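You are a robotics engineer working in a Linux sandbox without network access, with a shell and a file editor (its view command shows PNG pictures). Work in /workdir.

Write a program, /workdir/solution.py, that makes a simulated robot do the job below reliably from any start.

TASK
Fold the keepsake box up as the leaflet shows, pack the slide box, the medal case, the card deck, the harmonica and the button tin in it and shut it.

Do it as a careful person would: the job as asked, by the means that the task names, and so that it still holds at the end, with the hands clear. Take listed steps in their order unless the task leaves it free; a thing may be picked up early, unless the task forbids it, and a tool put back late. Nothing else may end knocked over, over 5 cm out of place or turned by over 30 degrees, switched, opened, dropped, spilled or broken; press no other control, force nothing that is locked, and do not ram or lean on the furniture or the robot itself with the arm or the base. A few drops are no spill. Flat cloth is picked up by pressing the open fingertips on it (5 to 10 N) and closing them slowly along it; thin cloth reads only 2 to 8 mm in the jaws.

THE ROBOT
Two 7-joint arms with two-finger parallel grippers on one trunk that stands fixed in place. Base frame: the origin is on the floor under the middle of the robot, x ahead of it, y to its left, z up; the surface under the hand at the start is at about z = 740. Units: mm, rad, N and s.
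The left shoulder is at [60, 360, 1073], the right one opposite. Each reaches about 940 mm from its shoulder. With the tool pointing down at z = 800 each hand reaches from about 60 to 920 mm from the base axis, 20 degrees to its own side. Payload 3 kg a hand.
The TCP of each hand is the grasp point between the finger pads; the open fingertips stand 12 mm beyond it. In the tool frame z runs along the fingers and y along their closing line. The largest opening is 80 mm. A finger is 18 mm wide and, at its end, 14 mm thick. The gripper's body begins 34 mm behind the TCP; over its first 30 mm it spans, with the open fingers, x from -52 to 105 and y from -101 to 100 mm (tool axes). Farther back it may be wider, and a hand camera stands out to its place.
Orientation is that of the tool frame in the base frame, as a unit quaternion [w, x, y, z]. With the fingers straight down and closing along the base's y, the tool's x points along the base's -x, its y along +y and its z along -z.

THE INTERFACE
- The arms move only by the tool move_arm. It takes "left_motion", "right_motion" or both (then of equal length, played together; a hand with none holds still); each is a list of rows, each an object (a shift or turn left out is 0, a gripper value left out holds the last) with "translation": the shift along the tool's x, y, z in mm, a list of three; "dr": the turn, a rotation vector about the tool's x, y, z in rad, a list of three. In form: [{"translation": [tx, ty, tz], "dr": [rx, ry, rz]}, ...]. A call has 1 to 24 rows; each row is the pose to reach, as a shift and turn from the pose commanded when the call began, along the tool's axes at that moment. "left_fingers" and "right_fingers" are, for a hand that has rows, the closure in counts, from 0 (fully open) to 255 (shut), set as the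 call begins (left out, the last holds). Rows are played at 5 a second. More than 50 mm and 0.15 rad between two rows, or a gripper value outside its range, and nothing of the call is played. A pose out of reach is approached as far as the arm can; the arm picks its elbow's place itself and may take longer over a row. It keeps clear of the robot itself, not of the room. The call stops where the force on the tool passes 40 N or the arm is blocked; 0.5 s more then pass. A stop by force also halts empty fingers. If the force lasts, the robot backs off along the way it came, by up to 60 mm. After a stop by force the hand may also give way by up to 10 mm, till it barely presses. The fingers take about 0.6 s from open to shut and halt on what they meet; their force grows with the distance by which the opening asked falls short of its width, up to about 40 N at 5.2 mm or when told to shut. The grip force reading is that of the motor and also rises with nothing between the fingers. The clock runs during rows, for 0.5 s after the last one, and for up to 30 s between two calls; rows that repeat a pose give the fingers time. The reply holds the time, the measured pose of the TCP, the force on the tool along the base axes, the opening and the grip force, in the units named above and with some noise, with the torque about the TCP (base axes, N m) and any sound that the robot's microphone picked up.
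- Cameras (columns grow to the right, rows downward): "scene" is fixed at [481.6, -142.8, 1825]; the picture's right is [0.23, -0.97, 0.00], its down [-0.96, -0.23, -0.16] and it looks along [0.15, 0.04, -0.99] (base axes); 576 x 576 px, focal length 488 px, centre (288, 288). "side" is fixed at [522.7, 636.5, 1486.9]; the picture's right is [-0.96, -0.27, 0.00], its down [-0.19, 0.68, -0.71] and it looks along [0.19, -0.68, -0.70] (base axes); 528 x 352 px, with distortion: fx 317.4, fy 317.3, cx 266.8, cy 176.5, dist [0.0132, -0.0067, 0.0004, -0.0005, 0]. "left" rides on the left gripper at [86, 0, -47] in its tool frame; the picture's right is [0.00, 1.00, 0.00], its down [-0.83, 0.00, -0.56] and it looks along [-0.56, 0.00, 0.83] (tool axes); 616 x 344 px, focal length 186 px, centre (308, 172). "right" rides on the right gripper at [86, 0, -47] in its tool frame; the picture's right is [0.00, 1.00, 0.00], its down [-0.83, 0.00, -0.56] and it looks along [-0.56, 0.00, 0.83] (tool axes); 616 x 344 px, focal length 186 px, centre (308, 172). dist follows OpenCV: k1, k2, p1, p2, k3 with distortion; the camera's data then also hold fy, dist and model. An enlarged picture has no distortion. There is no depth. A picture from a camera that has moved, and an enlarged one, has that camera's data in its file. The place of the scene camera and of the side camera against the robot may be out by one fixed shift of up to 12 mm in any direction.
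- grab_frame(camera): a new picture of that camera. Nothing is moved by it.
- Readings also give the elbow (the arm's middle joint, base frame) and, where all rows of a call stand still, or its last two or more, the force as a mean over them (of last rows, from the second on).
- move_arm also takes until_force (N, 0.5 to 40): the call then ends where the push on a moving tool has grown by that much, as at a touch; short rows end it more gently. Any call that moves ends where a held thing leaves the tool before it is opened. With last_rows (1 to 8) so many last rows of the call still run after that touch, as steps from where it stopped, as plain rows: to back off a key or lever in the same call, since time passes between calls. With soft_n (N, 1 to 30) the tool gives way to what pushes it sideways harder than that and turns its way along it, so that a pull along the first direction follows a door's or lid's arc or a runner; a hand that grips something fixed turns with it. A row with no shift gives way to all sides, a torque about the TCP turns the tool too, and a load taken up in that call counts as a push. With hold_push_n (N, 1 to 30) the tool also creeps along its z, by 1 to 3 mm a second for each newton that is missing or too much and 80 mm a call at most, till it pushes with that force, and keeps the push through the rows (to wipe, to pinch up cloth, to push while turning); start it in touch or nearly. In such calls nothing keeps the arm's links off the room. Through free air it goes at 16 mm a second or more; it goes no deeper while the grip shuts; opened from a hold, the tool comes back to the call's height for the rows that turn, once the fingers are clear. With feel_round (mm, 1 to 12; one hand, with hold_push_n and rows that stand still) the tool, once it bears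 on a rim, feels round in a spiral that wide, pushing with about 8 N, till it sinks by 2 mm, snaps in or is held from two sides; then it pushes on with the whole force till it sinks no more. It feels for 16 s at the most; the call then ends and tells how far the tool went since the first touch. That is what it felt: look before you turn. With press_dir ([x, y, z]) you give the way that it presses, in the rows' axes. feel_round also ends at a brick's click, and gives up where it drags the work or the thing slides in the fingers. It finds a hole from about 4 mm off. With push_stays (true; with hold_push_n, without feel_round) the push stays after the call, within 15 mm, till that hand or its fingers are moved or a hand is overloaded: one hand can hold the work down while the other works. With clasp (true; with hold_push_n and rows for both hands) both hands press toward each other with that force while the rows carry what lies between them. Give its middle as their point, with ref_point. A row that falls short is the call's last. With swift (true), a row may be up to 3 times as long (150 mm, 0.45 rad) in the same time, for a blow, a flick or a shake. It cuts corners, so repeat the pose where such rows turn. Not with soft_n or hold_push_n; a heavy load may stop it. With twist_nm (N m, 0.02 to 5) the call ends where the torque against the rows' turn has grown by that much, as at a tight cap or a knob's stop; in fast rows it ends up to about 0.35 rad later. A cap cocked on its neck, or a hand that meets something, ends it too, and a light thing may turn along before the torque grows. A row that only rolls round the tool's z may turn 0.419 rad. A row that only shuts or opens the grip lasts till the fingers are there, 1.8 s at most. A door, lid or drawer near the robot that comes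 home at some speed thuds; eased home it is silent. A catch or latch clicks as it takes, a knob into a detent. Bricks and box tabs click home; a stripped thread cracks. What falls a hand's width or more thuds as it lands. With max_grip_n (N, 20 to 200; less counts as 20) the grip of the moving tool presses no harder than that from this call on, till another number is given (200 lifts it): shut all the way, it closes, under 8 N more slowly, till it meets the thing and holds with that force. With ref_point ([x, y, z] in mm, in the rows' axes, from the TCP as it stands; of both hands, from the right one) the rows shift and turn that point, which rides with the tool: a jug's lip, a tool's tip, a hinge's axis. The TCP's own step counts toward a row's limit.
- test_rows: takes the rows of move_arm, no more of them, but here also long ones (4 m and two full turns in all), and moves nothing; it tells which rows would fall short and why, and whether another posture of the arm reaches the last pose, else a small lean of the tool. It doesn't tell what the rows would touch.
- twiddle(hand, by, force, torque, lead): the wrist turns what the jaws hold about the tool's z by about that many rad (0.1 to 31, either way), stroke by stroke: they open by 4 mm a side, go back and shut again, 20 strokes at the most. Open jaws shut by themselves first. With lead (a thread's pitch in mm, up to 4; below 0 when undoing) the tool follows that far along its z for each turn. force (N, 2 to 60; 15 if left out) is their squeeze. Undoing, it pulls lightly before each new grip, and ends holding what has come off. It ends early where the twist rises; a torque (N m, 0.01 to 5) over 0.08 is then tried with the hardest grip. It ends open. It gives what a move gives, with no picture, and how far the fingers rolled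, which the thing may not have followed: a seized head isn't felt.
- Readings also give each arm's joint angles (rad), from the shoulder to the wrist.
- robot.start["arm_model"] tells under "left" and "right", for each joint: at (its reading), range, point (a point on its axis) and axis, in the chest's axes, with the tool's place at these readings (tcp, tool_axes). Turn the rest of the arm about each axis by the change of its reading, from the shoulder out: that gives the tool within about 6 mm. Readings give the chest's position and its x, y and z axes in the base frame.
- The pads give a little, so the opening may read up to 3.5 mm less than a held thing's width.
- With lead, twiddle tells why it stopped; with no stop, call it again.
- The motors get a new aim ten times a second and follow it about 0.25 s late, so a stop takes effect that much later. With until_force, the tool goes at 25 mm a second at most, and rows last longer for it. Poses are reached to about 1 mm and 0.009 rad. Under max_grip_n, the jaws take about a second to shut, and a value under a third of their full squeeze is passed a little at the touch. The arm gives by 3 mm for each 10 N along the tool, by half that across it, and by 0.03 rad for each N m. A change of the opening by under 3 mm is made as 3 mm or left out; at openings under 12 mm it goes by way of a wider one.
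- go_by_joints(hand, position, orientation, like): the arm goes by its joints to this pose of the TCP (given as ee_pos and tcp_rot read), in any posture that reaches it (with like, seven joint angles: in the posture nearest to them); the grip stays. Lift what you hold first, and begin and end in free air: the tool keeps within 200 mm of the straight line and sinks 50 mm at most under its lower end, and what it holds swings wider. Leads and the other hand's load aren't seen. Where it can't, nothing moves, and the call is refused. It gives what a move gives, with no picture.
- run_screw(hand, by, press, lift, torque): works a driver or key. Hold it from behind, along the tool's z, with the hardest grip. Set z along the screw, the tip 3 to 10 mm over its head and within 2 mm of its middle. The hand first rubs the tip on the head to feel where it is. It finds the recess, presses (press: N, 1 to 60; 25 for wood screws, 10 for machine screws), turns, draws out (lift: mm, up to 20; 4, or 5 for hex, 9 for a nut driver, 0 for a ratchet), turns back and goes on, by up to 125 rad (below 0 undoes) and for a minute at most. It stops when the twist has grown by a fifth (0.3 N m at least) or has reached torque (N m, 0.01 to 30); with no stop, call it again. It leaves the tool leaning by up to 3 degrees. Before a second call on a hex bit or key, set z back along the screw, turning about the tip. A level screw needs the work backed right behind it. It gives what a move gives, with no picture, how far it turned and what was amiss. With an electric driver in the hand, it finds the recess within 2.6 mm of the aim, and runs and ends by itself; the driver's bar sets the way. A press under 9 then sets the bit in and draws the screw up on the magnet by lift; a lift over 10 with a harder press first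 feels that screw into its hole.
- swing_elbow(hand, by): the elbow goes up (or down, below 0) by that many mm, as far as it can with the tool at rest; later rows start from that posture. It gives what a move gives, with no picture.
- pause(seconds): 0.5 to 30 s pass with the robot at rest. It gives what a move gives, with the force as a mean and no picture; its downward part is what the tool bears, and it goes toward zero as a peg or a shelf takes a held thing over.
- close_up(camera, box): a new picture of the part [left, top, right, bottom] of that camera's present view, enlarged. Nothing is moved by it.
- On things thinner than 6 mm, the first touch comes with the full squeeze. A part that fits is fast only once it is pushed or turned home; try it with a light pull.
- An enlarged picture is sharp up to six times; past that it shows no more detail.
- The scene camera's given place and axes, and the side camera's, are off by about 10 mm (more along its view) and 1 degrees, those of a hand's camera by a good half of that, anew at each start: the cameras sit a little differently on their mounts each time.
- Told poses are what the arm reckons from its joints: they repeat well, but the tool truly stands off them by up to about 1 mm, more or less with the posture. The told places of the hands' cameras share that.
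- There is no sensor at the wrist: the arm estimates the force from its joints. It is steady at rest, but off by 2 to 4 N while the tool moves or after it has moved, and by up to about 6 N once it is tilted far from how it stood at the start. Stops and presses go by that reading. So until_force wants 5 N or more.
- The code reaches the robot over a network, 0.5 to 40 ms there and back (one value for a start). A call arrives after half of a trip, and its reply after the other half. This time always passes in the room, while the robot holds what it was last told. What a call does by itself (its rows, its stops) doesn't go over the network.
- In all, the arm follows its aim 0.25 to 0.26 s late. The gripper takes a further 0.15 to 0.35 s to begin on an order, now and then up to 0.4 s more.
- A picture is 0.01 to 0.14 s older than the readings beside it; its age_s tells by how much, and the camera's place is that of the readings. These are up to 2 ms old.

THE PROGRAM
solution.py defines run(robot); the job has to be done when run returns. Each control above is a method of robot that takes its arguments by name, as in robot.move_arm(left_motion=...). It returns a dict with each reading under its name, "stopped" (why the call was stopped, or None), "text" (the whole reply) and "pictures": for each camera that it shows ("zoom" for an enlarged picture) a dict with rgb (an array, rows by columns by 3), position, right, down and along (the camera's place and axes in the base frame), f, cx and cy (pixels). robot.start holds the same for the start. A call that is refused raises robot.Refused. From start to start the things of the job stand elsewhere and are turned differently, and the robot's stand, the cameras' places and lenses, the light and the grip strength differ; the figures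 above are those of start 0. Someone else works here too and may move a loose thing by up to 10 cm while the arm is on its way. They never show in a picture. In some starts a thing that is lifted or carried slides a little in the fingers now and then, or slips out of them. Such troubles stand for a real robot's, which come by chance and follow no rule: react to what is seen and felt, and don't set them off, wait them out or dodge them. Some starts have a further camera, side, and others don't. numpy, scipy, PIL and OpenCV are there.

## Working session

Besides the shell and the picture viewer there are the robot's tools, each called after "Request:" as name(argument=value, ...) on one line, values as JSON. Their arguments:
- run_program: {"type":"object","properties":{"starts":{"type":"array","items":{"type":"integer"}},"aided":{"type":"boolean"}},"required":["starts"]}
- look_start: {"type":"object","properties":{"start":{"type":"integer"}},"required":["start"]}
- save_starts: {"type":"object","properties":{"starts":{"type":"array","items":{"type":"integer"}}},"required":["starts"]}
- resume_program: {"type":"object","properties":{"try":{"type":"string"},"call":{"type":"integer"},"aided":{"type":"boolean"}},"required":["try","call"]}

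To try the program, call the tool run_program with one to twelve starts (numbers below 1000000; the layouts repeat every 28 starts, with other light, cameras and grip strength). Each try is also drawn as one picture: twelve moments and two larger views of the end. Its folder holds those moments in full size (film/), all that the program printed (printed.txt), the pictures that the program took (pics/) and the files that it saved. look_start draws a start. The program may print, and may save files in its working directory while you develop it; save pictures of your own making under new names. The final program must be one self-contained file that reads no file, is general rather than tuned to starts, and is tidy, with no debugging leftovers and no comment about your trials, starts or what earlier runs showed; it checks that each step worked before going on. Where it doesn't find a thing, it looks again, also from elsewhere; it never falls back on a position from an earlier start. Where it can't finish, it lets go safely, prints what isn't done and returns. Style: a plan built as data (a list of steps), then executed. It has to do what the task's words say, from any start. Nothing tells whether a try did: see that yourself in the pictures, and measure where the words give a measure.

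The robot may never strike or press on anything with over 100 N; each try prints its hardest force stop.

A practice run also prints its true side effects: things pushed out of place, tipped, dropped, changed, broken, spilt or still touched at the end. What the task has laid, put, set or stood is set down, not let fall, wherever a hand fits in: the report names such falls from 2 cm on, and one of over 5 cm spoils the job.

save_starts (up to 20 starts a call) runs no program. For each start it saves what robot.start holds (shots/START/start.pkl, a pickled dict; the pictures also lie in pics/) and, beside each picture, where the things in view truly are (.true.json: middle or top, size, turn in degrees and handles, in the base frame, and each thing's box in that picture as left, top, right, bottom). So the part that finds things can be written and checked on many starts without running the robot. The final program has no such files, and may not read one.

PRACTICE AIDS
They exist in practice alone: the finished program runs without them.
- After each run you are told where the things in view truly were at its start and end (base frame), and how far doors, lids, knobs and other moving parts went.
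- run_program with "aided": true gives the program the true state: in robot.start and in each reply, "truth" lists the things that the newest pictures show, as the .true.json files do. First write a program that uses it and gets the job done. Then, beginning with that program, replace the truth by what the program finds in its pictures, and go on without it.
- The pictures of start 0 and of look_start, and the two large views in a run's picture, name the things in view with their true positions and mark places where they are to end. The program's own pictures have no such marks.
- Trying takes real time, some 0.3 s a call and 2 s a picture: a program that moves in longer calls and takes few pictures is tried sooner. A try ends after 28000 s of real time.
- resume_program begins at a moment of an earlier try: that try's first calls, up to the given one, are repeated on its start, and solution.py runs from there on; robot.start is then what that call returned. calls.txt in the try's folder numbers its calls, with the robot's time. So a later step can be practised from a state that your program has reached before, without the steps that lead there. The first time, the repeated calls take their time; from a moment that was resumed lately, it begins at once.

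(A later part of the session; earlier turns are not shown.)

```bash
cd /workdir; cat src/d_things.py src/e_pinch.py
```

```text
# ----------------------------------------------------------------------------- the keepsakes

class Thing(namedtuple('Thing', 'length width height spot')):
    """A keepsake's size, and its spot in the box: x, y and yaw."""

    @property
    def is_round(self):
        return self.length == self.width

    @property
    def radius(self):
        return self.width / 2 if self.is_round else float(np.hypot(self.length, self.width)) / 2

    @property
    def stances(self):
        """The shapes that it can have on a table: a narrow one may come to stand on its edge."""
        return [self] + [self._replace(width=self.height, height=self.width)] * (self.width < 2 * self.height)

    def body(self, pose, floor=0.0, margin=0.0):
        """Its corners when it lies at pose (x, y, yaw), floor above the table."""
        half = np.array([self.length, self.width]) / 2 + margin
        if self.is_round:
            ring = [unit(angle) * half for angle in range(0, 360, 20)]
        else:
            ring = [half * signs for signs in ((1, 1), (-1, 1), (-1, -1), (1, -1))]
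        corners = np.array([(x, y, z) for z in (0, self.height) for x, y in ring])
        return corners @ rz(pose[2]).T + [pose[0], pose[1], TABLE + floor]

    def footprint(self, pose):
        """Points all over the part of the table that it covers."""
        grid = np.array([(x, y) for x in np.linspace(-0.5, 0.5, 7) for y in np.linspace(-0.5, 0.5, 5)])
        if self.is_round:
            grid /= np.maximum(1, 2 * np.linalg.norm(grid, axis=1, keepdims=True))
        return grid * [self.length, self.width] @ rz(pose[2])[:2, :2].T + pose[:2]


THINGS = {
    'medal case': Thing(70, 44, 20, (43, 42, 90)),
    'harmonica': Thing(100, 27, 19, (-35, 69, 0)),
    'slide box': Thing(75, 54, 21, (38, -39, 90)),
    'card deck': Thing(88, 56, 18, (-39, -35, 0)),
    'button tin': Thing(50, 50, 20, (-41, 24, 90)),
}
COLOURS = {
    'medal case': lambda warmth, green: (warmth < -0.1) & (green + 0.12 * warmth < -0.06),
    'slide box': lambda warmth, green: (warmth > 0.55) & (green > 0.23),
    'card deck': lambda warmth, green: (warmth > 0.45) & (green < -0.17),
    'button tin': lambda warmth, green: (warmth < 0.45) & (green > np.where(abs(warmth - 0.1) < 0.15, 0.14, 0.19)),
}


def colour_of(view, name, state, edge):
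    """The pixels that have the keepsake's colour, and those that plainly show something else.

    The harmonica's colour is whatever no other thing has.
    """
    on_blank = cv2.dilate(view.draw(faces(state)), np.ones((9, 9))) > 0
    off_table = view.ground(np.stack(np.indices(view.shape)[::-1], axis=-1))[..., 0] < edge + 3
    wood = view.green < 0.2 * view.warmth - 0.1
    plain = view.table | np.where(on_blank, view.card & ~wood, off_table)
    colours = {other: test(view.warmth, view.green) & view.free for other, test in COLOURS.items()}
    for other in colours.keys() - {name}:
        patches = cv2.morphologyEx(np.uint8(colours[other]), cv2.MORPH_OPEN, np.ones((4, 4)))
        plain |= cv2.dilate(cv2.morphologyEx(patches, cv2.MORPH_CLOSE, np.ones((11, 11))), np.ones((5, 5))) > 0
    return colours.get(name, ~plain & view.free), plain


def fit_thing(view, thing, colour, plain, start, floor):
    """The pose near start at which the keepsake's silhouette covers its colour, and how well."""
    around = view.project(THINGS['button tin'].body((*start, 0), floor, thing.radius + 10))[0]
    low, high = np.int32(np.clip([around.min(axis=0), around.max(axis=0)], 0, None))
    window = np.s_[low[1]:high[1], low[0]:high[0]]
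    colour, plain, free = colour[window], plain[window], view.free[window]
    if not colour.size:
        return None, 0.0
    gain, loss = np.where(colour, 1, 0.3 * (free & ~plain)), plain & ~colour

    def mask(pose, margin=0.0, top_only=False):
        corners = view.project(thing.body(pose, floor, margin))[0] - low
        drawn = np.zeros(colour.shape, np.uint8)
        view.fill(drawn, corners[len(corners) // 2 * top_only:])
        return drawn > 0

    def score(pose):
        whole, top = mask(pose), mask(pose, top_only=True)
        return float(gain[whole].sum() - 0.3 * loss[whole].sum() - 0.7 * loss[top].sum())

    steps, yaws = np.diag([6.0, 6.0, 12.0]), [0, 45, 90, 135]
    if thing.is_round:
        steps, yaws = steps[:2], yaws[:1]
    trials = [ascend(score, np.array([*start, yaw]), steps, 1) for yaw in yaws]
    pose, top = ascend(score, max(trials, key=lambda trial: trial[1])[0], steps / 2, 3)
    ring = mask(pose, 20) & ~mask(pose, 7) & free
    area = cv2.contourArea(cv2.convexHull(np.float32(view.project(thing.body(pose, floor))[0])))
    if area < 60 or not ring.any():
        return None, 0.0
    return pose, top / area - float(colour[ring].mean()) - float((~plain[ring]).mean()) / (2 if floor else 1)


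def find_thing(view, name, state, edge, allowed, floor=0.0):
    """The keepsake's pose in the view, among the places that allowed accepts, and how well it fits."""
    thing = THINGS[name]
    colour, plain = colour_of(view, name, state, edge)
    blobs = cv2.morphologyEx(np.uint8(colour), cv2.MORPH_OPEN, np.ones((2, 2) if name in COLOURS else (4, 4)))
    blobs = cv2.morphologyEx(blobs, cv2.MORPH_CLOSE, np.ones((7, 7) if name in COLOURS else (3, 3)))
    colour = colour | (blobs > 0)
    starts = []
    for contour in cv2.findContours(blobs, cv2.RETR_LIST, cv2.CHAIN_APPROX_NONE)[0]:
        ground = view.ground(cv2.convexHull(contour)[:, 0].astype(float), floor + thing.height / 2)[:, :2]
        size = cv2.contourArea(np.float32(ground)) / (thing.length * thing.width)
        middle = (ground.min(axis=0) + ground.max(axis=0)) / 2
        if 0.2 < size < 5 and allowed(middle):
            starts.append((abs(np.log(size / 1.5)), middle))
    starts.sort(key=lambda start: start[0])
    fits = [fit_thing(view, stance, colour, plain, middle, floor) for _, middle in starts[:5] for stance in thing.stances]
    return max(fits, key=lambda fit: fit[1], default=(None, 0.0))


# ------------------------------------------------------------ raising a panel with one hand

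SET = 0.587     # a crease springs back to this share of the angle that it was held at


class Crease:
    """Where a panel's crease lies, and the poses of a hand that closes across it."""

    def __init__(self, blank, name, hand):
        panel = PANELS[name]
        self.length, self.angle = panel.length, blank[name]
        if name == 'wall top':
            self.length += PANELS['inner wall'].length
            self.angle += blank['inner wall']
        self.origin = blank.point(*panel.hinge)
        self.out = blank.axes @ [*panel.out, 0]
        self.level = blank.axes @ rz(-90 * SIDE[hand] if panel.out[0] else 0) @ DOWN
        self.outer = np.sign(self.level[:, 1] @ self.out)

    def point(self, out, height):
        return self.origin + self.out * out + UP * height

    def tilted(self, tilt):
        """The hand's rotation with the outer finger raised by tilt."""
        return turn(np.cross(self.out, UP), tilt) @ self.level

    def pose(self, heel, gap, tilt):
        """The pose with the inner fingertip's far corner at heel."""
        return tip_pose(heel, self.tilted(tilt), y=-self.outer * (gap / 2 + FINGER))

    def above(self, out, height):
        return tip_pose(self.point(out, height), self.level)

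    def pinch_for(self, angle, inside, most_tilt):
        """The gap and tilt at which the outer finger holds the panel at angle."""
        along, normal = unit(angle), unit(angle - 90)
        hinge = np.array([inside, -HALF_CARD]) + HALF_CARD * normal
        contact = hinge + (self.length - 6) * along
        width = np.sqrt(max(contact @ contact - 17.5 ** 2, 0))
        tilt = heading(contact) - heading((width, 17.5))
        if tilt > most_tilt or angle > 90:
            tilt = most_tilt
            pad = 17.5 if angle < 90 + tilt else 0.0
            width = (hinge @ normal - pad * unit(tilt + 90) @ normal) / (unit(tilt) @ normal)
        return float(np.clip(width - FINGER, 0, 80)), tilt + 1


class Pinch:
    """A hand astride a crease: the inner fingertip holds the blank down, the outer one lifts the panel."""

    def __init__(self, arms, hand, crease, gain):
        self.arms, self.hand, self.crease, self.gain = arms, hand, crease, gain
        self.heel = self.zero = self.tilt = self.width = self.asked = None

    @property
    def gap(self):
        return self.arms.gap(self.hand)

    @property
    def force(self):
        return self.arms.force(self.hand) - self.zero

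    @property
    def squeeze(self):
        """The force between the outer pad and the panel's edge."""
        load = np.array([self.force @ self.crease.out, self.force[2]]) @ unit(self.tilt)
        short = self.gap - self.asked
        servo = self.arms.read(self.hand, 'finger_force') if short > 0.5 else self.gain * short
        return servo + load / 2

    def trim(self, press, pull, limit=2.5):
        return self.arms.trim(self.hand, self.zero + press * UP + pull * self.crease.out, limit)

    def put(self, tilt, width, ask=None, shift=0.0, rows=2, hold=0):
        """Tilt about the heel while the gap becomes width; ask is the gap to order."""
        poses = [self.crease.pose(self.heel + shift * part, self.width + (width - self.width) * part,
                                  self.tilt + (tilt - self.tilt) * part) for part in np.arange(1, rows + 1) / rows]
        self.tilt, self.width, self.heel = tilt, width, self.heel + shift
        self.asked = self.asked if ask is None else ask
        self.arms.play(self.hand, poses + poses[-1:] * hold, ask)

    def land(self, inside, gap, tilt):
        self.heel, self.tilt, self.width, self.asked = self.crease.point(-inside, 8), tilt, gap, gap
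        low = self.crease.pose(self.heel, gap, tilt)
        self.arms.move(self.hand, [raised(low, 45), raised(low, 12), low], gap)
        self.zero = self.arms.force(self.hand)
        self.put(tilt, gap, shift=-5.5 * UP)
        for _ in range(5):
            if self.force[2] > 3.5:
                break
            self.put(tilt, gap, shift=-1.5 * UP)

    def close(self, squeeze, shift):
        more = (squeeze - self.squeeze) / self.gain + self.gap - self.asked
        self.put(self.tilt, self.gap - 0.4, self.gap - max(3.1, more), shift, hold=1)

    def leave(self):
        self.arms.aim[self.hand] = self.arms.pose(self.hand)
        self.arms.shift(self.hand, 10 * UP)
        self.arms.rise(self.hand, 55, gap=80)

    def climb(self, press=27, pull=2):
        """Squeeze the edge of a low panel with the outer pad and tilt the hand, so that friction lifts it."""
        length, angle = self.crease.length, self.crease.angle
        edge = length * unit(angle)[0] + HALF_CARD * unit(angle)[1]
        inside = min(88.5 - edge, 50)
        span = inside + edge - FINGER
        self.land(inside, min(80, span + 5), -1.6)
        self.put(self.tilt, span, span - 2.5, hold=2)
        for _ in range(4):
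            if self.force[2] > press - 4:
                break
            self.put(self.tilt, self.gap, shift=self.trim(press, pull, 4))
        self.close(10, self.trim(press, pull))
        self.put(2, self.gap, shift=self.trim(press, pull), rows=3)
        inside = self.gap + FINGER - edge
        on_pad = np.clip(length * unit(angle)[1] - 3, -1, 16)

        def span_at(tilt):
            height = on_pad + HALF_CARD + inside * unit(tilt)[1]
            return inside * unit(tilt)[0] + np.sqrt(max(length ** 2 - height ** 2, 0))

        def lost(least):
            return self.squeeze < least and on_pad < 9

        for tilt in (5, 8, 11, 14, 17, 20, 22.5, 25, 27.5, 30):
            slack = span_at(self.tilt) - span_at(tilt)
            wanted = np.interp(tilt, [6, 14, 24], [16, 14, 11] if on_pad < 7 else [13, 12, 10]) + 0.85 * self.gain * slack
            for _ in range(3):
                if self.squeeze > wanted - 1:
                    break
                self.close(wanted, self.trim(press, pull))
                if not lost(3.5):
                    break
            if lost(2.5) or self.gap < 36:
                break
            self.put(tilt, self.gap - slack, shift=self.trim(press, pull), rows=3)
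            if lost(2.5):
                break
        if not lost(2.5):
            self.arms.pause(4)
        for _ in range(3):
            wider = min(80, self.gap + 8)
            self.put(self.tilt, wider - 1.5, wider, self.trim(press - 8, 0), rows=3)

    def sweep(self, goal, press=16):
        """Hook the outer finger under a raised panel and close the hand till the panel is at goal."""
        length, angle = self.crease.length, self.crease.angle - 4
        inside, most_tilt = length + 10, 22
        if length * unit(angle)[0] > 32 or goal < 126:
            inside, most_tilt, goal = min(50, 86 - length * unit(angle)[0]), 30, min(goal, 124)
        gap, tilt = self.crease.pinch_for(angle, inside, most_tilt)
        self.land(inside, min(80, gap + 10), max(tilt - 4, -1))
        self.put(self.tilt, self.width, shift=self.trim(press, 0, 4))
        for bent in np.linspace(angle + 6, goal, int((goal - angle) / 12) + 2):
            gap, tilt = self.crease.pinch_for(bent, inside, most_tilt)
            self.put(tilt, gap, gap + (press * unit(tilt)[1] / 2 - 4) / self.gain, self.trim(press, 1), rows=3)
        self.arms.pause(4)
        for share in (0.85, 0.7, 0.55):
            gap, _ = self.crease.pinch_for(goal * share, inside, most_tilt)
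            self.put(self.tilt, gap + 3, gap + 5, self.trim(press - 5, 0), rows=3)
        return goal
```

```bash
cd /workdir; cat src/f_job.py
```

```text
# ----------------------------------------------------------------------------------- the job

GOOD_FIT = 0.6      # this share of the blank's silhouette has to fit the picture
GRID = np.stack(np.meshgrid(np.arange(380.0, 1000, 5), np.arange(-760.0, 760, 5), indexing='ij'), axis=-1)


class Bench:
    """Seeing what lies on the table, and moving it about."""

    def __init__(self, robot):
        self.arms = Arms(robot)
        self.cameras = {hand: Camera() for hand in HANDS}
        self.gain = {}                  # of each gripper, in N for each mm that it falls short
        self.blank = Blank()
        self.work = Blank()             # where the blank is to lie while it is folded
        self.bare = np.zeros(GRID.shape[:2], bool)
        self.edge = None                # the x of the table's front edge
        self.places = {}                # of the keepsakes: x, y and yaw
        self.packed = set()
        self.held = None                # the hand and the keepsake in it
        self.holder = None              # the hand that presses the blank down

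    def view(self, hand):
        picture = self.arms.picture(hand)
        load = ()
        if self.held and self.held[0] == hand:
            load = (THINGS[self.held[1]].body((0, 0, 0), -TABLE - 9 - TIP, 8) - [0, 0, 4]) * [1, 1, -1]
        return View(picture, self.cameras[hand], self.arms.flip, self.arms.pose(hand), self.arms.gap(hand), load)

    def overviews(self, x=500.0, y=250.0, height=320.0):
        for hand in HANDS:
            self.arms.travel(hand, (np.array([x, y * SIDE[hand], TABLE + height]), DOWN), gap=0)
        return [self.view(hand) for hand in HANDS]

    # ---- the blank

    def find_blank(self):
        for spot in ((500, 250, 320), (580, 300, 290), (450, 220, 340)):
            state, share = search_blank(self.overviews(*spot), self.blank.state)
            if share > 0.2:
                break
        else:
            raise GiveUp('the blank is not to be seen')
        if abs(state[2]) > 90 and not self.places:
            self.arms.mirror()
            self.cameras = {hand: self.cameras[OTHER[hand]] for hand in HANDS}
            state[1:3] = -state[1], wrap(180 - state[2])
        self.blank.state = state

    def tune_camera(self, hand):
        """Work out how the hand's camera sits, from high and low looks at the flat blank, and how hard it grips."""
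        camera = self.cameras[hand]
        for _ in range(3):
            self.arms.take_turn(hand)
            views, squeezes = [], []
            for yaw, x, y, height in ((0, -20, -110, 230), (75, 0, -90, 150), (90, -90, -30, 85), (0, -50, 110, 110),
                                      (-75, 0, 100, 150), (-90, -90, -30, 85)):
                spot = self.blank.point(x, 70 + (100 + y) * SIDE[hand], height)
                self.arms.travel(hand, (self.within_reach(hand, spot), rz(yaw * SIDE[hand]) @ DOWN), gap=0, height=85)
                views.append(self.view(hand))
                squeezes.append(self.arms.read(hand, 'finger_force'))
            self.gain[hand] = float(np.clip(np.median(squeezes) / 8.2, 2, 5))
            state, _ = coarse_pose(views, self.blank.state, 16, 3)
            for view in views:
                view.balance(state)
            for _ in range(3):
                state, share = fine_fit(views, state, pose_doubt(), camera)
            if share > 0.8:
                self.blank.state = state
                return
            camera.mount = np.zeros(6)
            self.find_blank()
        raise GiveUp(f'the pictures of the {hand} camera do not agree')

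    def measure(self, views, spans=None):
        """Fit the blank to the views; spans gives the hinges that have moved, each with its possible range."""
        spans = spans or {}
        doubt = pose_doubt(2.5, 0.8) + np.where(self.blank.state != 0, 2.0, 0.0)
        doubt[[INDEX[hinge] for hinge in spans]] = 12.0
        fits = []
        for step in (0, 8, 40):
            state = self.blank.state
            if step:
                state, _ = coarse_pose(views, state, step, 2 if step < 10 else 4)
            trials = [state]
            for hinge, span in spans.items():
                trials = [bent for trial in trials
                          for bent in coarse_angles(views, trial, hinge, *span)[:3 if len(trials) == 1 else 1]]
            fits += [(*fine_fit(views, trial, doubt), 0.05 * rank) for rank, trial in enumerate(trials)]
            state, share, _ = max(fits, key=lambda fit: fit[1] - fit[2])
            if share > 0.88:
                break
        if share > GOOD_FIT:
            self.blank.state = state
        return share > GOOD_FIT

    def look(self, hand, poses, spans=None, gap=None):
        """Measure the blank from the poses that poses() gives for it, and end at the last of them."""
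        for attempt in range(5):
            before = self.blank.state.copy()
            views = []
            for point, rotation in poses():
                self.arms.travel(hand, (self.within_reach(hand, point), rotation), gap, height=80)
                views.append(self.view(hand))
            if self.measure(views, spans):
                change = abs(self.blank.state - before)
                if max(change[:2]) < 15 and change[2] < 4:
                    return
            else:
                self.look_again(hand, spans, attempt)
        raise GiveUp('the blank is lost from sight')

    def look_again(self, hand, spans, attempt):
        """Look for the blank from higher up."""
        spot = self.blank.point(-80, 160 if hand == 'left' else 0, max(220, self.blank.height + 40) + 30 * attempt)
        self.arms.travel(hand, (self.within_reach(hand, spot), DOWN))
        views = [self.view(hand)]
        if not self.measure(views, spans):
            state, share = search_blank(views, self.blank.state)
            if share > 0.3:
                self.blank.state = state

    def hover(self, x, y, height, yaw=0.0):
        """The pose with the fingertips at this point of the blank's frame, pointing down."""
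        return tip_pose(self.blank.point(x, y, height), self.blank.axes @ rz(yaw) @ DOWN)

    def off_place(self):
        """How far the blank is from its work place."""
        return max(np.linalg.norm(self.blank.point(0, y) - self.work.point(0, y)) for y in (-100, 250))

    def drag(self, hand, handle, thickness, leeway):
        """Draw the blank to its work place by a wall; handle() gives the hand's pose astride that wall."""
        arms, blank = self.arms, self.blank
        for _ in range(5):
            if self.off_place() < leeway:
                return
            self.clear_way()
            arms.take_turn(hand)
            self.look(hand, lambda: [raised(handle(), 80)], gap=36)
            if self.off_place() < leeway or any(self.in_the_way(*item) for item in self.places.items()):
                continue
            p, r = handle()
            arms.move(hand, [(p - 40 * r[:, 2], r)])
            if not arms.touch(hand, (p, r), 9):
                arms.grip(hand, 0, rows=6, max_grip_n=20)
                if abs(arms.gap(hand) - thickness) < 3:
                    blank.state[:3] = self.work.state[:3]
                    arms.move(hand, [handle()], step=12, swing=2)
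                arms.grip(hand, 36, max_grip_n=200)
            arms.shift(hand, -40 * arms.aim[hand][1][:, 2])
            self.look(hand, lambda: [raised(handle(), 80)])
        raise GiveUp('the blank cannot be drawn to where the hands reach it')

    def settle(self, leeway=12.0):
        """Bring the blank back to its work place by the near side wall."""
        hand = self.hand_for(self.blank.point(-100, 0))

        def handle():
            crease = Crease(self.blank, 'near side', hand)
            out, height = 38 * unit(crease.angle)
            return crease.point(out, HALF_CARD + height), crease.tilted(crease.angle - 90)

        self.drag(hand, handle, 3.5, leeway)

    def hold_down(self, hand, y, x=0.0, z=3.0, lean=15, force=25):
        """Keep the blank down at a point with the shut fingers of one hand, which leans away from the other."""
        def pose(height):
            rotation = self.blank.axes @ rx(-lean * SIDE[hand]) @ rz(-90 * SIDE[hand]) @ DOWN
            return tip_pose(self.blank.point(x, y, height), rotation, x=HALF_FINGER)

        self.arms.take_turn(hand)
        self.look(hand, lambda: [pose(115)], gap=0)
        self.arms.move(hand, [pose(z + 12), pose(z + 3)])
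        self.holder = hand
        self.arms.bear(hand, self.arms.force(hand) + force * UP)

    def release(self):
        if self.holder:
            hand, self.holder = self.holder, None
            self.arms.rise(hand, 110)

    # ---- the keepsakes

    def survey(self):
        """Find the table's edge, its bare parts and the keepsakes, and choose the work place."""
        for spot in ((540, 300, 300), (650, 400, 260), (560, 220, 220)):
            views = self.overviews(*spot)
            for view in views:
                pixels, seen = view.project(np.insert(GRID, 2, TABLE, axis=-1))
                self.bare |= seen & (view.sample(view.table, pixels) > 0.9)
            self.edge = float(GRID[np.argmax(self.bare.sum(axis=1) > 30), 0, 0])
            for name in THINGS:
                if name not in self.places:
                    self.sight(name, views, self.on_table)
            if len(self.places) == len(THINGS):
                return self.choose_work_place()
        raise GiveUp('not found: ' + ', '.join(name for name in THINGS if name not in self.places))

    def choose_work_place(self):
        self.work.state[:2] = max(600.0, self.edge + 85), -30.0

    def on_table(self, point):
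        return self.edge < point[0] < 1050 and abs(point[1]) < 720

    def floor_at(self, point):
        """How high over the table a keepsake lies there."""
        x, y, _ = self.blank.local(np.array([*point[:2], TABLE]))
        under = [THINGS[name].height for name in self.packed
                 if np.linalg.norm(THINGS[name].footprint(self.places[name]) - point[:2], axis=1).min() < 10]
        return 3.0 + max(under, default=0) if abs(x) < 100 and -105 < y < 360 else 0.0

    def sight(self, name, views, allowed, floor=0.0):
        """Note where the views show the keepsake; False if they do not."""
        best = 0.0
        for view in views:
            pose, fit = find_thing(view, name, self.blank.state, self.edge, allowed, floor)
            if fit > 0.4 and fit - np.linalg.norm(pose[:2] - view.origin[:2]) / 2000 > best:
                best = fit - np.linalg.norm(pose[:2] - view.origin[:2]) / 2000
                self.places[name] = pose
        if best and THINGS[name].is_round:
            spot = self.places[name][:2]
            yaw = max(range(-90, 91, 30), key=lambda yaw: min(self.finger_room(name, [*spot, yaw]), 10) - abs(yaw) / 100)
            self.places[name] = np.append(spot, yaw)
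        return best > 0

    def seek(self, name):
        """Look for a keepsake that is not where it was."""
        last = self.places[name]
        hand = self.hand_for(last)
        spots = [(last[0] - 60, np.clip(last[1], -420, 420), 200), (540, 300 * SIDE[hand], 300),
                 (*self.blank.point(-70, 0)[:2], 220), (640, 400 * SIDE[hand], 260), (540, -150 * SIDE[hand], 300)]
        self.arms.take_turn(hand)
        for x, y, height in spots:
            self.arms.travel(hand, (self.within_reach(hand, (max(x, 450), y, TABLE + height), 740), DOWN), gap=0)
            if self.sight(name, [self.view(hand)], self.on_table):
                return
        raise GiveUp(f'the {name} is lost from sight')

    @staticmethod
    def hand_for(point):
        return 'left' if point[1] > 40 else 'right'

    @staticmethod
    def within_reach(hand, point, most=REACH - 10):
        way = np.array(point[:2]) - SHOULDER[hand][:2]
        return np.append(SHOULDER[hand][:2] + way * min(1.0, most / np.linalg.norm(way)), point[2])

    def room_round(self, points, name):
        """The least distance, in plan, from the points to any standing card or any other keepsake on the same level."""
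        card = faces(self.blank.state)[1]
        others = [THINGS[other].footprint(place) for other, place in self.places.items()
                  if other != name and (other not in self.packed or self.floor_at(self.places[name]) < 10)]
        things = np.concatenate([card[card[:, 2] > TABLE + 12, :2], *others])
        return np.linalg.norm(points[:, None] - things, axis=2).min()

    def finger_room(self, name, place):
        """How much the open fingers have to spare beside the keepsake."""
        across = (THINGS[name].width / 2 + 14) * unit(place[2] + 90)
        return self.room_round(place[:2] + np.outer([-1, 1], across), name) - 11

    def in_the_way(self, name, place):
        """Whether the blank, on its way to the work place, or the hands there would meet the keepsake."""
        if name in self.packed:
            return False
        points = THINGS[name].footprint(place)
        now, goal = self.blank.state[:3], self.work.state[:3]
        gaps = [distance_to_blank(points, now + (goal - now) * part) for part in np.linspace(0, 1, 9)]
        by_handle = np.linalg.norm(points - self.blank.point(-160, 0)[:2], axis=1).min() < 35
        return gaps[-1] < 30 or min(gaps) < min(12, gaps[0] - 3) or by_handle

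    def spare_place(self, hand, name):
        """A place on the table for the keepsake that is near, out of the way and not by an end of the table."""
        table = np.zeros(self.bare.shape, np.uint8)
        cv2.drawContours(table, cv2.findContours(np.uint8(self.bare), cv2.RETR_EXTERNAL, cv2.CHAIN_APPROX_NONE)[0], -1, 1, -1)
        low, high = GRID[0, np.flatnonzero(table.sum(axis=0) > 20)[[0, -1]], 1]
        thing = THINGS[name]
        table = cv2.erode(table, np.ones((int(thing.length + 30) // 5 | 1, int(thing.width + 30) // 5 | 1)))
        options = []
        for spot in GRID[::3, ::3][table[::3, ::3] > 0]:
            if not 380 < reach(hand, spot) < 745 or spot[1] * SIDE[hand] > 600:
                continue
            place = np.append(spot, 0.0)
            points = THINGS[name].footprint(place)
            gap = min(distance_to_blank(points, self.work.state), distance_to_blank(points, self.blank.state) + 15)
            room = self.room_round(points, name) if gap > 36 else 0
            if room > 25:
                by_end = 115 - min(spot[1] - low, high - spot[1])
                cramped = np.maximum(0, [by_end, 60 - gap, 45 - room]) @ [20, 5, 5]
                options.append((np.linalg.norm(spot - self.places[name][:2]) + cramped, place))
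        for _, place in sorted(options, key=lambda option: option[0]):
            if not self.in_the_way(name, place):
                return place
        raise GiveUp(f'there is no room to put the {name} aside')

    def clear_way(self):
        """Put aside the keepsakes that lie where the blank is to be folded."""
        for name in THINGS:
            for _ in range(4):
                if not self.in_the_way(name, self.places[name]):
                    break
                hand = self.approach(name)
                place = self.spare_place(hand, name)
                if self.take(hand, name):
                    self.put_down(hand, name, place, clearance=28)

    def grasp_pose(self, hand, name, place, floor):
        yaw = wrap(place[2], 180)
        if abs(yaw) > 80:
            yaw = wrap(yaw + 90 * SIDE[hand], 180) - 90 * SIDE[hand]
        return tip_pose([place[0], place[1], TABLE + floor + 9], rz(yaw) @ DOWN)

    def approach(self, name):
        """Bring a hand over the keepsake, ready to take it, and return that hand."""
        arms = self.arms
        for attempt in range(10):
            place = self.places[name]
            hand, floor = self.hand_for(place), self.floor_at(place)
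            arms.take_turn(hand)
            far = reach(hand, place) > REACH
            if far:
                pose = self.within_reach(hand, (*place[:2], TABLE + 120), 750), rz(heading(place - SHOULDER[hand])) @ DOWN
            else:
                pose = raised(self.grasp_pose(hand, name, place, floor), 90)
            arms.travel(hand, pose, gap=min(80, THINGS[name].width + 18))
            if not self.sight(name, [self.view(hand)], lambda spot: np.linalg.norm(spot - place[:2]) < 130, floor):
                self.seek(name)
                continue
            change, place = self.places[name] - place, self.places[name]
            if far and reach(hand, place) > REACH:
                self.slide(hand, name, self.nearer_spot(hand, name))
            elif not far and np.linalg.norm(change[:2]) < 15 and abs(wrap(change[2], 180)) < 10:
                if self.finger_room(name, place) > 0 or attempt > 5:
                    return hand
                self.slide(hand, name, self.freer_spot(name))
        raise GiveUp(f'the {name} cannot be reached')

    def nearer_spot(self, hand, name):
        """Where a keepsake can be slid to, so that the hand reaches it."""
        place = self.places[name]

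        def option(swerve):
            ways = place[:2] - np.outer(np.arange(5, 260, 5), unit(heading(place - SHOULDER[hand]) + swerve))
            path = ways[:np.argmax([reach(hand, way) < REACH - 25 for way in ways]) + 1]
            room = min(self.room_round(path, name), distance_to_blank(path, self.blank.state) + 30)
            return min(room, THINGS[name].radius + 30) - abs(swerve) / 10, path[-1]

        return max(map(option, range(-45, 46, 15)), key=lambda option: option[0])[1]

    def freer_spot(self, name):
        """Where a keepsake can be slid to, so that the fingers fit beside it."""
        def merit(shift):
            place = self.places[name] + [*shift, 0]
            room = min(self.finger_room(name, place), self.room_round(THINGS[name].footprint(place), name), 12)
            return room - np.linalg.norm(shift) / 20 - 50 * (place[0] < self.edge + 40)

        shifts = [length * unit(angle) for length in (14, 28) for angle in range(0, 360, 30)]
        return self.places[name][:2] + max(shifts, key=merit)

    def slide(self, hand, name, end):
        """Slide a keepsake to end with a fingertip on its top."""
        arms, place = self.arms, self.places[name]
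        lean = np.clip((reach(hand, place) - 770) / 3.3, 8, 35)
        rotation = rz(heading(place - SHOULDER[hand])) @ ry(-lean) @ DOWN
        pose = tip_pose([*place[:2], TABLE + self.floor_at(place) + THINGS[name].height], rotation, x=HALF_FINGER)
        arms.move(hand, [(pose[0] + 80 * UP + 30 * arms.inward(hand), rotation), raised(pose, 40), raised(pose, 15),
                         raised(pose, 3)], gap=0)
        arms.bear(hand, arms.force(hand) + 12 * UP, steps=5)
        arms.shift(hand, np.append(end - place[:2], 0), step=8)
        arms.rise(hand, 60)
        self.places[name] = np.append(end, place[2])

    def holds(self, hand, name):
        return any(abs(self.arms.gap(hand) - stance.width + 1) < 5 for stance in THINGS[name].stances)

    def take(self, hand, name):
        """Grip the keepsake that the hand hovers over; False if that failed."""
        arms, place = self.arms, self.places[name]
        pose = self.grasp_pose(hand, name, place, self.floor_at(place))
        if abs(wrap(heading(pose[1][:, 0]) - heading(arms.aim[hand][1][:, 0]))) > 90:
            pose = pose[0], rz(180) @ pose[1]
        arms.move(hand, [raised(pose, 50), raised(pose, 22)])
        if arms.touch(hand, pose, 9):
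            arms.shift(hand, 3 * UP)
        arms.grip(hand, 0, rows=6, max_grip_n=20)
        if self.holds(hand, name):
            self.held = hand, name
            return True
        arms.grip(hand, min(80, arms.gap(hand) + 15), max_grip_n=200)
        arms.rise(hand, 70)
        return False

    def lower(self, hand, name, pose):
        """Set the held keepsake down at pose and let go; False if it came to rest on something else."""
        arms = self.arms
        arms.touch(hand, raised(pose, -1), 7)
        if arms.pose(hand)[0][2] > pose[0][2] + 12:
            arms.shift(hand, 8 * UP)
            return False
        arms.grip(hand, arms.gap(hand) + 7.5, max_grip_n=200)
        self.held = None
        arms.move(hand, [raised(pose, 25), raised(pose, 100)], step=25)
        return True

    def put_down(self, hand, name, place, clearance):
        """Carry the held keepsake to a place on the table."""
        pose = self.grasp_pose(hand, name, place, 0.0)
        self.arms.travel(hand, raised(pose, clearance), height=clearance + 9 + TIP)
        if not self.holds(hand, name):
            self.held = None
            self.seek(name)
        elif self.lower(hand, name, pose):
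            self.places[name] = place
            if not self.sight(name, [self.view(hand)], lambda spot: np.linalg.norm(spot - place[:2]) < 100):
                self.seek(name)
        else:
            raise Stopped(f'the {name} does not come down on the table')
```

```bash
cd /workdir; cat src/g_fold.py
```

```text
# The roll of the inner wall: y and z of the inner fingertip's edge, the hand's lean and its gap.
ROLL = ((-150, 70, 36, 45), (-122, 58, 36, 45), (-99, 57, 36, 45), (-85, 61, 36, 45), (-72.5, 64, 36, 45),
        (-68, 53, 27, 46), (-68.5, 43.5, 19, 42.5), (-72, 34.5, 11, 37.5), (-76, 26, 3, 33))

# The tucking in of the flap: the angles of the lid and the flap that the fingers are set for.
TUCK = ((73, 15), (73, 35), (73, 55), (73, 75), (73, 92), (74, 112), (78, 110), (81, 106), (83, 101))


def along_front(angle):
    """The direction, as (y, z), of a front panel that has been raised by angle."""
    return unit(180 - angle)


class Job(Bench):
    """The steps of the leaflet, and the packing."""

    def raise_panel(self, name, aim, least):
        """Fold a panel up till it stays at about aim, and at least at least."""
        hand = self.hand_for(self.blank.point(*PANELS[name].hinge))

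        def poses():
            crease = Crease(self.blank, name, hand)
            return [crease.above(-170, 82), crease.above(-5, 72)]

        goal, swept = aim / SET, None
        for _ in range(14):
            self.arms.take_turn(hand)
            self.look(hand, poses, {name: (-4, 124)}, gap=80)
            crease = Crease(self.blank, name, hand)
            if crease.angle > least:
                return
            if swept == goal:
                goal = min(goal + (aim - crease.angle) / SET, 178)
            if name != 'near side' and self.off_place() > (25 if reach(hand, crease.origin) < REACH - 15 else 12):
                self.settle()
                swept = None
                continue
            pinch = Pinch(self.arms, hand, crease, self.gain[hand])
            try:
                swept = pinch.sweep(goal) if crease.length * unit(crease.angle)[1] > 23 else pinch.climb()
            except Stopped:
                swept = None
            pinch.leave()
        raise GiveUp(f'the {name} does not stay up')

    def crease_sides(self):
        """Press both side walls far over, so that they stay upright."""
        self.settle(leeway=20)
        self.hold_down('left', 240)
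        for name in ('far side', 'near side'):
            def poses():
                crease = Crease(self.blank, name, 'right')
                return [crease.above(-150, 90), crease.above(0, 85)]

            ears = [name.replace('side', end + ' ear') for end in ('front', 'back')]
            self.look('right', poses, {name: (40, 124)}, gap=0)
            for goal in (160, 164, 168):
                if self.blank[name] < 90:
                    self.press_over('right', Crease(self.blank, name, 'right'), goal)
                    self.blank[ears[0]] = self.blank[ears[1]] = -42
                    self.look('right', poses, {name: (40, 124), ears[1]: (-56, 4)})
            if self.blank[name] < 84:
                raise GiveUp(f'the {name} leans out')
        self.release()

    def press_over(self, hand, crease, goal, most=31):
        """Push a standing wall inward with shut fingers, then press on its edge till it is at goal."""
        arms = self.arms

        def pose(angle, radius, off=0.0):
            out, height = radius * unit(angle) + (HALF_CARD + off) * unit(angle - 90)
            return crease.pose(crease.point(out, HALF_CARD + height), 0, 0)

        start = pose(crease.angle, 43, 11)
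        arms.move(hand, [raised(start, 45), start])
        zero = arms.force(hand)
        arms.move(hand, [pose(90, 43), pose(105, 43), pose(120, 46), pose(130, 52), pose(135, 56)], step=8)
        for _ in range(14):
            height = arms.pose(hand)[0][2] - TIP - TABLE - 2.8
            angle = 180 - np.degrees(np.arcsin(np.clip(height / crease.length, 0, 1)))
            if angle > goal:
                break
            shift = arms.trim(hand, zero + most * UP, 3.5)
            lead = (crease.point(crease.length * unit(angle + 3)[0] + FINGER - 5, 0) - arms.pose(hand)[0]) @ crease.out
            arms.move(hand, [(arms.aim[hand][0] + shift + (np.clip(lead, -3, 3) - shift @ crease.out) * crease.out,
                              crease.level)] * 3)
        arms.pause(4)
        arms.move(hand, [pose(150, 47), pose(135, 43), pose(120, 43), pose(105, 43), pose(90, 43, 3)], step=6)
        arms.rise(hand, 45)

    def fold_ears(self, end, aim):
        """Swing the two ears of one end in, while the other hand keeps the blank down."""
        hand, sign = ('left', 1) if end == 'back' else ('right', -1)
        self.settle(leeway=20)
        self.hold_down(OTHER[hand], -185 if end == 'back' else 220)
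        for side, across in (('far', 1), ('near', -1)):
            name = f'{side} {end} ear'

            def pose(angle, off=0.0):
                rotation = self.blank.axes @ rx(-20 * sign) @ DOWN
                along, normal = unit(angle - 90), unit(angle)
                spot = (42 if angle > 0 else 30) * along - (HALF_CARD + off) * normal
                spot[0] -= HALF_FINGER * np.clip(5 * normal[0], -1, 1)
                if angle < 0:
                    spot[0] = 59.8 * along[0] - HALF_CARD - HALF_FINGER - off
                point = self.blank.point(across * (101.6 - spot[0]), sign * (103.2 - spot[1]), 20)
                return tip_pose(point, rotation, y=-sign * FINGER)

            def poses():
                return [self.hover(across * 90, sign * 110, 110)]

            for attempt in range(4):
                self.look(hand, poses, {name: (-56, 100)}, gap=0)
                if self.blank[name] > 45:
                    break
                if attempt == 3:
                    raise GiveUp(f'the {name} does not stay in')
                first = min(self.blank[name] - 6, -10)
                self.arms.move(hand, [raised(pose(first, 6), 60), pose(first, 6)])
                goal = aim / SET
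                path = (first / 2, 1, 10, 20, 30, 45, 60, 75, 90, 105, 120, 135, goal)
                self.arms.move(hand, [pose(angle) for angle in path], step=7)
                self.arms.pause(4)
                self.arms.move(hand, [pose(angle) for angle in (130, 110, 90, 75)], step=8)
                self.arms.rise(hand, 60)
                self.blank[name], self.blank[f'{side} side'] = aim, 89
            self.blank[name] = aim
        self.arms.park(hand)
        self.release()

    def look_at_front(self, spans):
        self.arms.straighten('right')
        self.look('right', lambda: [self.hover(0, -240, 100), self.hover(0, -140, 130)], spans, gap=56)

    def raise_front(self):
        """Lift the front wall, with the standing inner wall as its handle."""
        arms, blank = self.arms, self.blank
        self.settle(leeway=20)
        self.hold_down('left', 220)
        for _ in range(4):
            self.look_at_front({'front wall': (-2, 94), 'wall top': (10, 110)})
            low = blank['front wall']
            if low > 33:
                return

            def pose(angle, out=0.0):
                handle = 75 + angle / 3
                y, z = [-106.5, HALF_CARD] + 51.1 * along_front(angle) + (36.5 + out) * along_front(handle)
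                return blank.point(0, y, z), blank.axes @ rx(90 - handle) @ DOWN

            arms.move('right', [raised(pose(low, 45), 30), pose(low, 45), pose(low)])
            arms.grip('right', 0, rows=6, max_grip_n=20)
            if 1 < arms.gap('right') < 6:
                arms.move('right', [pose(angle) for angle in np.linspace(low, 88, 8)], step=4)
                arms.pause(4)
                arms.move('right', [pose(75), pose(62)], step=5)
                blank['front wall'], blank['wall top'] = 46, 43
            arms.grip('right', 44, max_grip_n=200)
            arms.rise('right', 60)
        raise GiveUp('the front wall does not stay up')

    def jaws(self, y, z, lean, gap):
        """The pose with the right hand astride the front wall, its inner fingertip's edge at (y, z)."""
        return tip_pose(self.blank.point(0, y, z), self.blank.axes @ rx(lean) @ DOWN, y=gap / 2)

    def roll_inner_wall(self):
        """Stand the front wall up with the outer finger, and roll the inner wall down with the inner one."""
        if not self.holder:
            self.hold_down('left', 220)
        self.arms.travel('right', self.jaws(-172, 80, 36, 45), gap=45, height=135)
        for y, z, lean, gap in ROLL:
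            self.arms.move('right', [self.jaws(y, z, lean, gap)], gap, step=6, swing=3.5)
        self.release()

    def seat_tabs(self):
        """Pinch the double wall and rock the hand, which works the tabs into their slots, then press them home."""
        arms, blank = self.arms, self.blank
        clicks = arms.clicks

        def pinch(lean):
            return blank.point(0, -103.2, 26), blank.axes @ rx(lean) @ DOWN

        arms.move('right', [self.jaws(-78, 14, -12, 35)], gap=35, step=8, swing=3.5)
        arms.move('right', [pinch(-12)] * 5, gap=0, step=3, max_grip_n=24)
        for _ in range(4):
            if arms.clicks == clicks:
                arms.move('right', [pinch(3), pinch(3), pinch(-12), pinch(-12)], swing=2)
        arms.grip('right', 32, max_grip_n=200)
        arms.move('right', [pinch(0)], swing=4)
        arms.bear('right', arms.force('right') + 26 * UP, limit=3)
        arms.pause(2)
        arms.move('right', [pinch(0)], step=4)
        arms.grip('right', 32 if arms.clicks > clicks else 80)
        arms.rise('right', 70)
        return arms.clicks > clicks

    def lock_front(self):
        """Roll the inner wall over the ears, and press its tabs into their slots."""
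        blank = self.blank
        for attempt in range(5):
            if attempt or not self.holder:
                self.look_at_front({'front wall': (30, 94), 'inner wall': (0, 110)})
            if blank['front wall'] < 82:
                self.roll_inner_wall()
            else:
                self.arms.travel('right', self.jaws(-70, 30, 0, 50), gap=50)
            blank['front wall'], blank['wall top'], blank['inner wall'] = 89, 70, 50
            if self.seat_tabs():
                blank['wall top'] = blank['inner wall'] = 90
                self.look_at_front({'front wall': (30, 94)})
                if blank['front wall'] > 82:
                    return
        raise GiveUp('the tabs of the front wall do not catch')

    # ---- packing

    def is_packed(self, name):
        corners = self.blank.local(THINGS[name].body(self.places[name]))
        return bool((abs(corners[:, :2]) < 104).all())

    def pack(self, name):
        """Lay a keepsake in its place in the box."""
        arms, blank = self.arms, self.blank
        x, y, yaw = THINGS[name].spot
        for _ in range(10):
            hand = self.approach(name)
            if not self.take(hand, name):
                continue

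            def pose(height=0.0, nudge=0.0):
                return self.hover(*([x, y] + nudge * unit(yaw)), 12 + height, -yaw * SIDE[hand])

            arms.shift(hand, 15 * UP, step=8)
            self.look(hand, lambda: [self.hover(0, 0, 72), pose(60)])
            if not self.holds(hand, name):
                self.held = None
                self.seek(name)
                continue
            for nudge in (0, 7, -7, 14, -14):
                arms.move(hand, [pose(arms.aim[hand][0][2] - pose()[0][2], nudge)])
                if self.lower(hand, name, pose(0, nudge)):
                    break
            else:
                raise Stopped(f'the {name} does not go down in the box')
            self.places[name] = np.append(blank.point(x, y)[:2], blank.yaw + yaw)
            if not self.sight(name, [self.view(hand)], lambda spot: self.floor_at(spot) > 0, 3.0):
                self.seek(name)
            if self.is_packed(name):
                self.packed.add(name)
                return
        raise GiveUp(f'the {name} is not in the box')

    # ---- the lid

    def lid_point(self, back, lid, length):
        """The point (y, z) that lies at length along the lid."""
        return [106.5, HALF_CARD] + 51.1 * unit(back) + length * unit(back + lid)

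    def look_at_lid(self, hand):
        self.arms.take_turn(hand)
        self.look(hand, lambda: [self.hover(-200, 160 + 100 * SIDE[hand], 260)],
                  {'back wall': (0, 90), 'lid': (0, 70)}, gap=50)

    def swing_lid(self, hand, goal, pull=0.0):
        """Take the flap and swing it to goal: the angles of the back wall, the lid and the hand.

        The arc is wider than the lid's by pull. Returns the hand's pose for any part of the way.
        """
        arms, blank = self.arms, self.blank
        first = np.array([blank['back wall'], blank['lid'], 0.0])
        first[2] = min(55, first.sum() + blank['flap'] - 75)

        def pose(part, out=0.0):
            back, lid, lean = first + (goal - first) * [part, min(1, 3.5 * part), part]
            y, z = self.lid_point(back, lid, 203.5 + pull * min(1, 30 * part)) + (30 + out) * unit(90 + lean)
            return blank.point(-30, y, z), blank.axes @ rx(lean) @ ry(-15) @ DOWN

        arms.move(hand, [pose(0, 70), pose(0)])
        arms.grip(hand, 0, rows=6, max_grip_n=20)
        if 1 < arms.gap(hand) < 7:
            blank['back wall'] = 28
            arms.move(hand, [pose(part) for part in np.linspace(0, 1, 31)[1:]], step=14)
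        if not 1 < arms.gap(hand) < 7:
            raise Stopped('the flap is not in the fingers')
        return pose

    def crease_back_wall(self):
        """Bend the back wall up, with the box held down and the lid taut, so that the lid's crease stays stiff."""
        arms, blank = self.arms, self.blank
        for _ in range(3):
            self.look_at_lid('left')
            if blank['back wall'] + blank['lid'] > 12:
                return
            blank['back wall'] = blank['lid'] = 0
            deck = self.places['card deck']
            x, y, _ = blank.local(np.append(deck[:2], TABLE))
            self.hold_down('right', y - 10, x, self.floor_at(deck), lean=8, force=22)
            self.look('left', lambda: [self.hover(-70, 330, 130)], gap=50)
            pose = self.swing_lid('left', (75, 0, 22), pull=4)
            arms.pause(4)
            arms.move('left', [pose(part) for part in np.linspace(0.9, 0.4, 6)], step=14)
            arms.grip('left', 50, max_grip_n=200)
            arms.move('left', [pose(0.4, 70)])
            self.release()
        raise GiveUp('the back wall does not stay up')

    def draw_box_along(self):
        """Draw the box by its front wall to where both hands reach the lid."""
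        self.work.state[:3] = max(620.0, self.edge + 85), -205.0, 0.0
        self.drag('right', lambda: self.hover(0, -103.2, 38), 9.5, 15)

    def backing(self, x, y, z, lean):
        """The left hand's pose for leaning its shut fingers on the box from behind."""
        return tip_pose(self.blank.point(x, y, z), self.blank.axes @ rx(-lean) @ rz(-90) @ DOWN, x=-HALF_FINGER)

    def raise_lid(self):
        """Stand the back wall and the lid up, and back them with the left hand."""
        arms, blank = self.arms, self.blank
        self.look_at_lid('right')
        pose = self.swing_lid('right', (88, 8, 50))
        self.holder = 'left'
        blank['back wall'], blank['lid'], blank['flap'] = 86, 6, 47
        arms.move('left', [self.backing(-65, 220, 130, 55)], gap=0)
        arms.move('left', [self.backing(-65, 120, 112, 55), self.backing(-65, 104, 112, 55)], step=12)
        arms.pause(2)
        arms.grip('right', 60, max_grip_n=200)
        arms.move('right', [pose(1, 55)], gap=80)
        self.look('right', lambda: [self.hover(-40, -90, 260)], {'lid': (-4, 36)})

    def straddle(self, lid, flap, back=45.0, gap=None, lean=None):
        """The right hand's pose and gap with one fingertip on the lid and the other on the flap."""
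        on_lid = self.lid_point(88, lid, 203 - back) + HALF_CARD * unit(lid - 2)
        on_flap = self.lid_point(88, lid, 203) + 22 * unit(88 + lid + flap) + HALF_CARD * unit(lid + flap - 2)
        gap = gap or float(np.linalg.norm(on_lid - on_flap))
        lean = heading(on_lid - on_flap) if lean is None else lean
        return tip_pose(self.blank.point(35, *on_lid), self.blank.axes @ rx(lean) @ DOWN, y=gap / 2), gap

    def lid_slope(self):
        """Look by how many degrees the lid stands open."""
        self.blank['back wall'], self.blank['flap'] = 88, 87
        self.look('right', lambda: [self.hover(-120, -95, 170)], {'lid': (56, 100), 'back wall': (36, 90)}, gap=80)
        if self.blank['back wall'] < 70:
            raise GiveUp('the back wall has not come up')
        return 180 - self.blank['back wall'] - self.blank['lid']

    def tuck_flap(self):
        """Bring the lid down and tuck its flap in behind the front wall, with the left hand as a stop for the box."""
        arms, blank = self.arms, self.blank
        if not self.holder:
            self.raise_lid()
        position, rotation = arms.aim['left']
        behind = blank.local(position + rotation @ [-HALF_FINGER, 0, TIP])[1] + 18
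        start = tip_pose(blank.point(35, behind, 237), blank.axes @ rx(-8) @ DOWN, y=40)
        arms.travel('right', raised(start, 60), height=325)
        if arms.touch('right', start, 9):
            raise Stopped('the fingers do not pass the top of the lid')
        arms.move('right', [self.straddle(lid, 105, 18 + lid / 5, 80, -8)[0] for lid in (8, 16, 24, 32)], step=12)
        arms.move('left', [self.backing(-65, 122, 112, 55), self.backing(30, 122, 40, 35),
                           self.backing(30, 109.3, 40, 35)], step=12)
        for _ in range(3):
            arms.move('right', [self.straddle(lid, 105, 25, 80, -10)[0] for lid in (40, 48, 56, 62, 68, 73)], step=12)
            for lid, flap in TUCK:
                pose, gap = self.straddle(lid, flap)
                arms.move('right', [pose] * 2, gap, step=10, swing=3.5)
            pose, gap = self.straddle(*TUCK[-1], gap=gap + 8)
            arms.move('right', [pose] * 3, gap)
            arms.rise('right', 110)
            blank['lid'] = 86
            if self.lid_slope() < 14:
                return
            arms.lift('right', 230)
        raise GiveUp('the flap does not go in')

    def press_lid(self):
        """Press the lid flush with the walls."""
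        arms = self.arms
        for _ in range(3):
            arms.travel('right', self.hover(0, -60, 85), gap=0, height=135)
            arms.touch('right', self.hover(0, -60, 53), 14)
            arms.pause(4)
            arms.rise('right', 60)
            if self.holder:
                self.holder = None
                arms.shift('left', self.blank.axes @ [0, 60, 0])
                arms.park('left')
            self.blank['lid'] = 92
            if self.lid_slope() < 3.5:
                return
        raise GiveUp('the lid does not stay shut')

    def let_go(self):
        """Put down what is held, open the fingers and take both hands clear, the one that holds the blank last."""
        arms = self.arms
        for hand in sorted(HANDS, key=lambda hand: hand == self.holder):
            try:
                if self.held and self.held[0] == hand and self.holds(hand, self.held[1]):
                    name = self.held[1]
                    self.put_down(hand, name, self.places[name], clearance=62)
                if arms.gap(hand) > 1:
                    arms.grip(hand, 80, max_grip_n=200)
                if hand != self.holder:
                    arms.lift(hand, self.blank.height + 50)
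                arms.park(hand)
            except (Stopped, GiveUp):
                continue
        self.held = self.holder = None

    def stand_clear(self):
        for hand in HANDS:
            self.arms.park(hand)


PLAN = [
    ('find the blank', Job.find_blank),
    ('tune the left camera', Job.tune_camera, 'left'),
    ('tune the right camera', Job.tune_camera, 'right'),
    ('find the keepsakes', Job.survey),
    ('make room', Job.clear_way),
    ('raise the near side wall', Job.raise_panel, 'near side', 73, 62),
    ('draw the blank into reach', Job.settle),
    ('raise the far side wall', Job.raise_panel, 'far side', 73, 62),
    ('crease the side walls upright', Job.crease_sides),
    ('fold the back ears in', Job.fold_ears, 'back', 88),
    ('fold the front ears in', Job.fold_ears, 'front', 85),
    ('crease the inner wall', Job.raise_panel, 'wall top', 66, 52),
    ('raise the front wall', Job.raise_front),
    ('roll the inner wall into its slots', Job.lock_front),
    ('raise the far wing', Job.raise_panel, 'far wing', 97, 91),
    ('raise the near wing', Job.raise_panel, 'near wing', 97, 91),
    ('raise the flap', Job.raise_panel, 'flap', 58, 48),
    *[(f'pack the {name}', Job.pack, name) for name in THINGS],
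    ('crease the back wall', Job.crease_back_wall),
    ('draw the box along', Job.draw_box_along),
    ('raise the back wall and the lid', Job.raise_lid),
    ('bring the lid down and tuck its flap in', Job.tuck_flap),
    ('press the lid shut', Job.press_lid),
    ('take the hands clear', Job.stand_clear),
]


def carry_out(job, action, arguments, tries=3):
    """Do one step; where a move of it is stopped, let go and begin it anew."""
    for _ in range(tries):
        try:
            return action(job, *arguments)
        except Stopped as stop:
            why = stop
            job.let_go()
    raise GiveUp(why)


def run(robot):
    job = Job(robot)
    for number, (_, action, *arguments) in enumerate(PLAN):
        try:
            carry_out(job, action, arguments)
        except (GiveUp, robot.Refused) as why:
            job.let_go()
            print(f'Gave up: {why}. Not done: ' + '; '.join(step[0] for step in PLAN[number:]))
            return
    print('The box is folded, packed and shut.')
```

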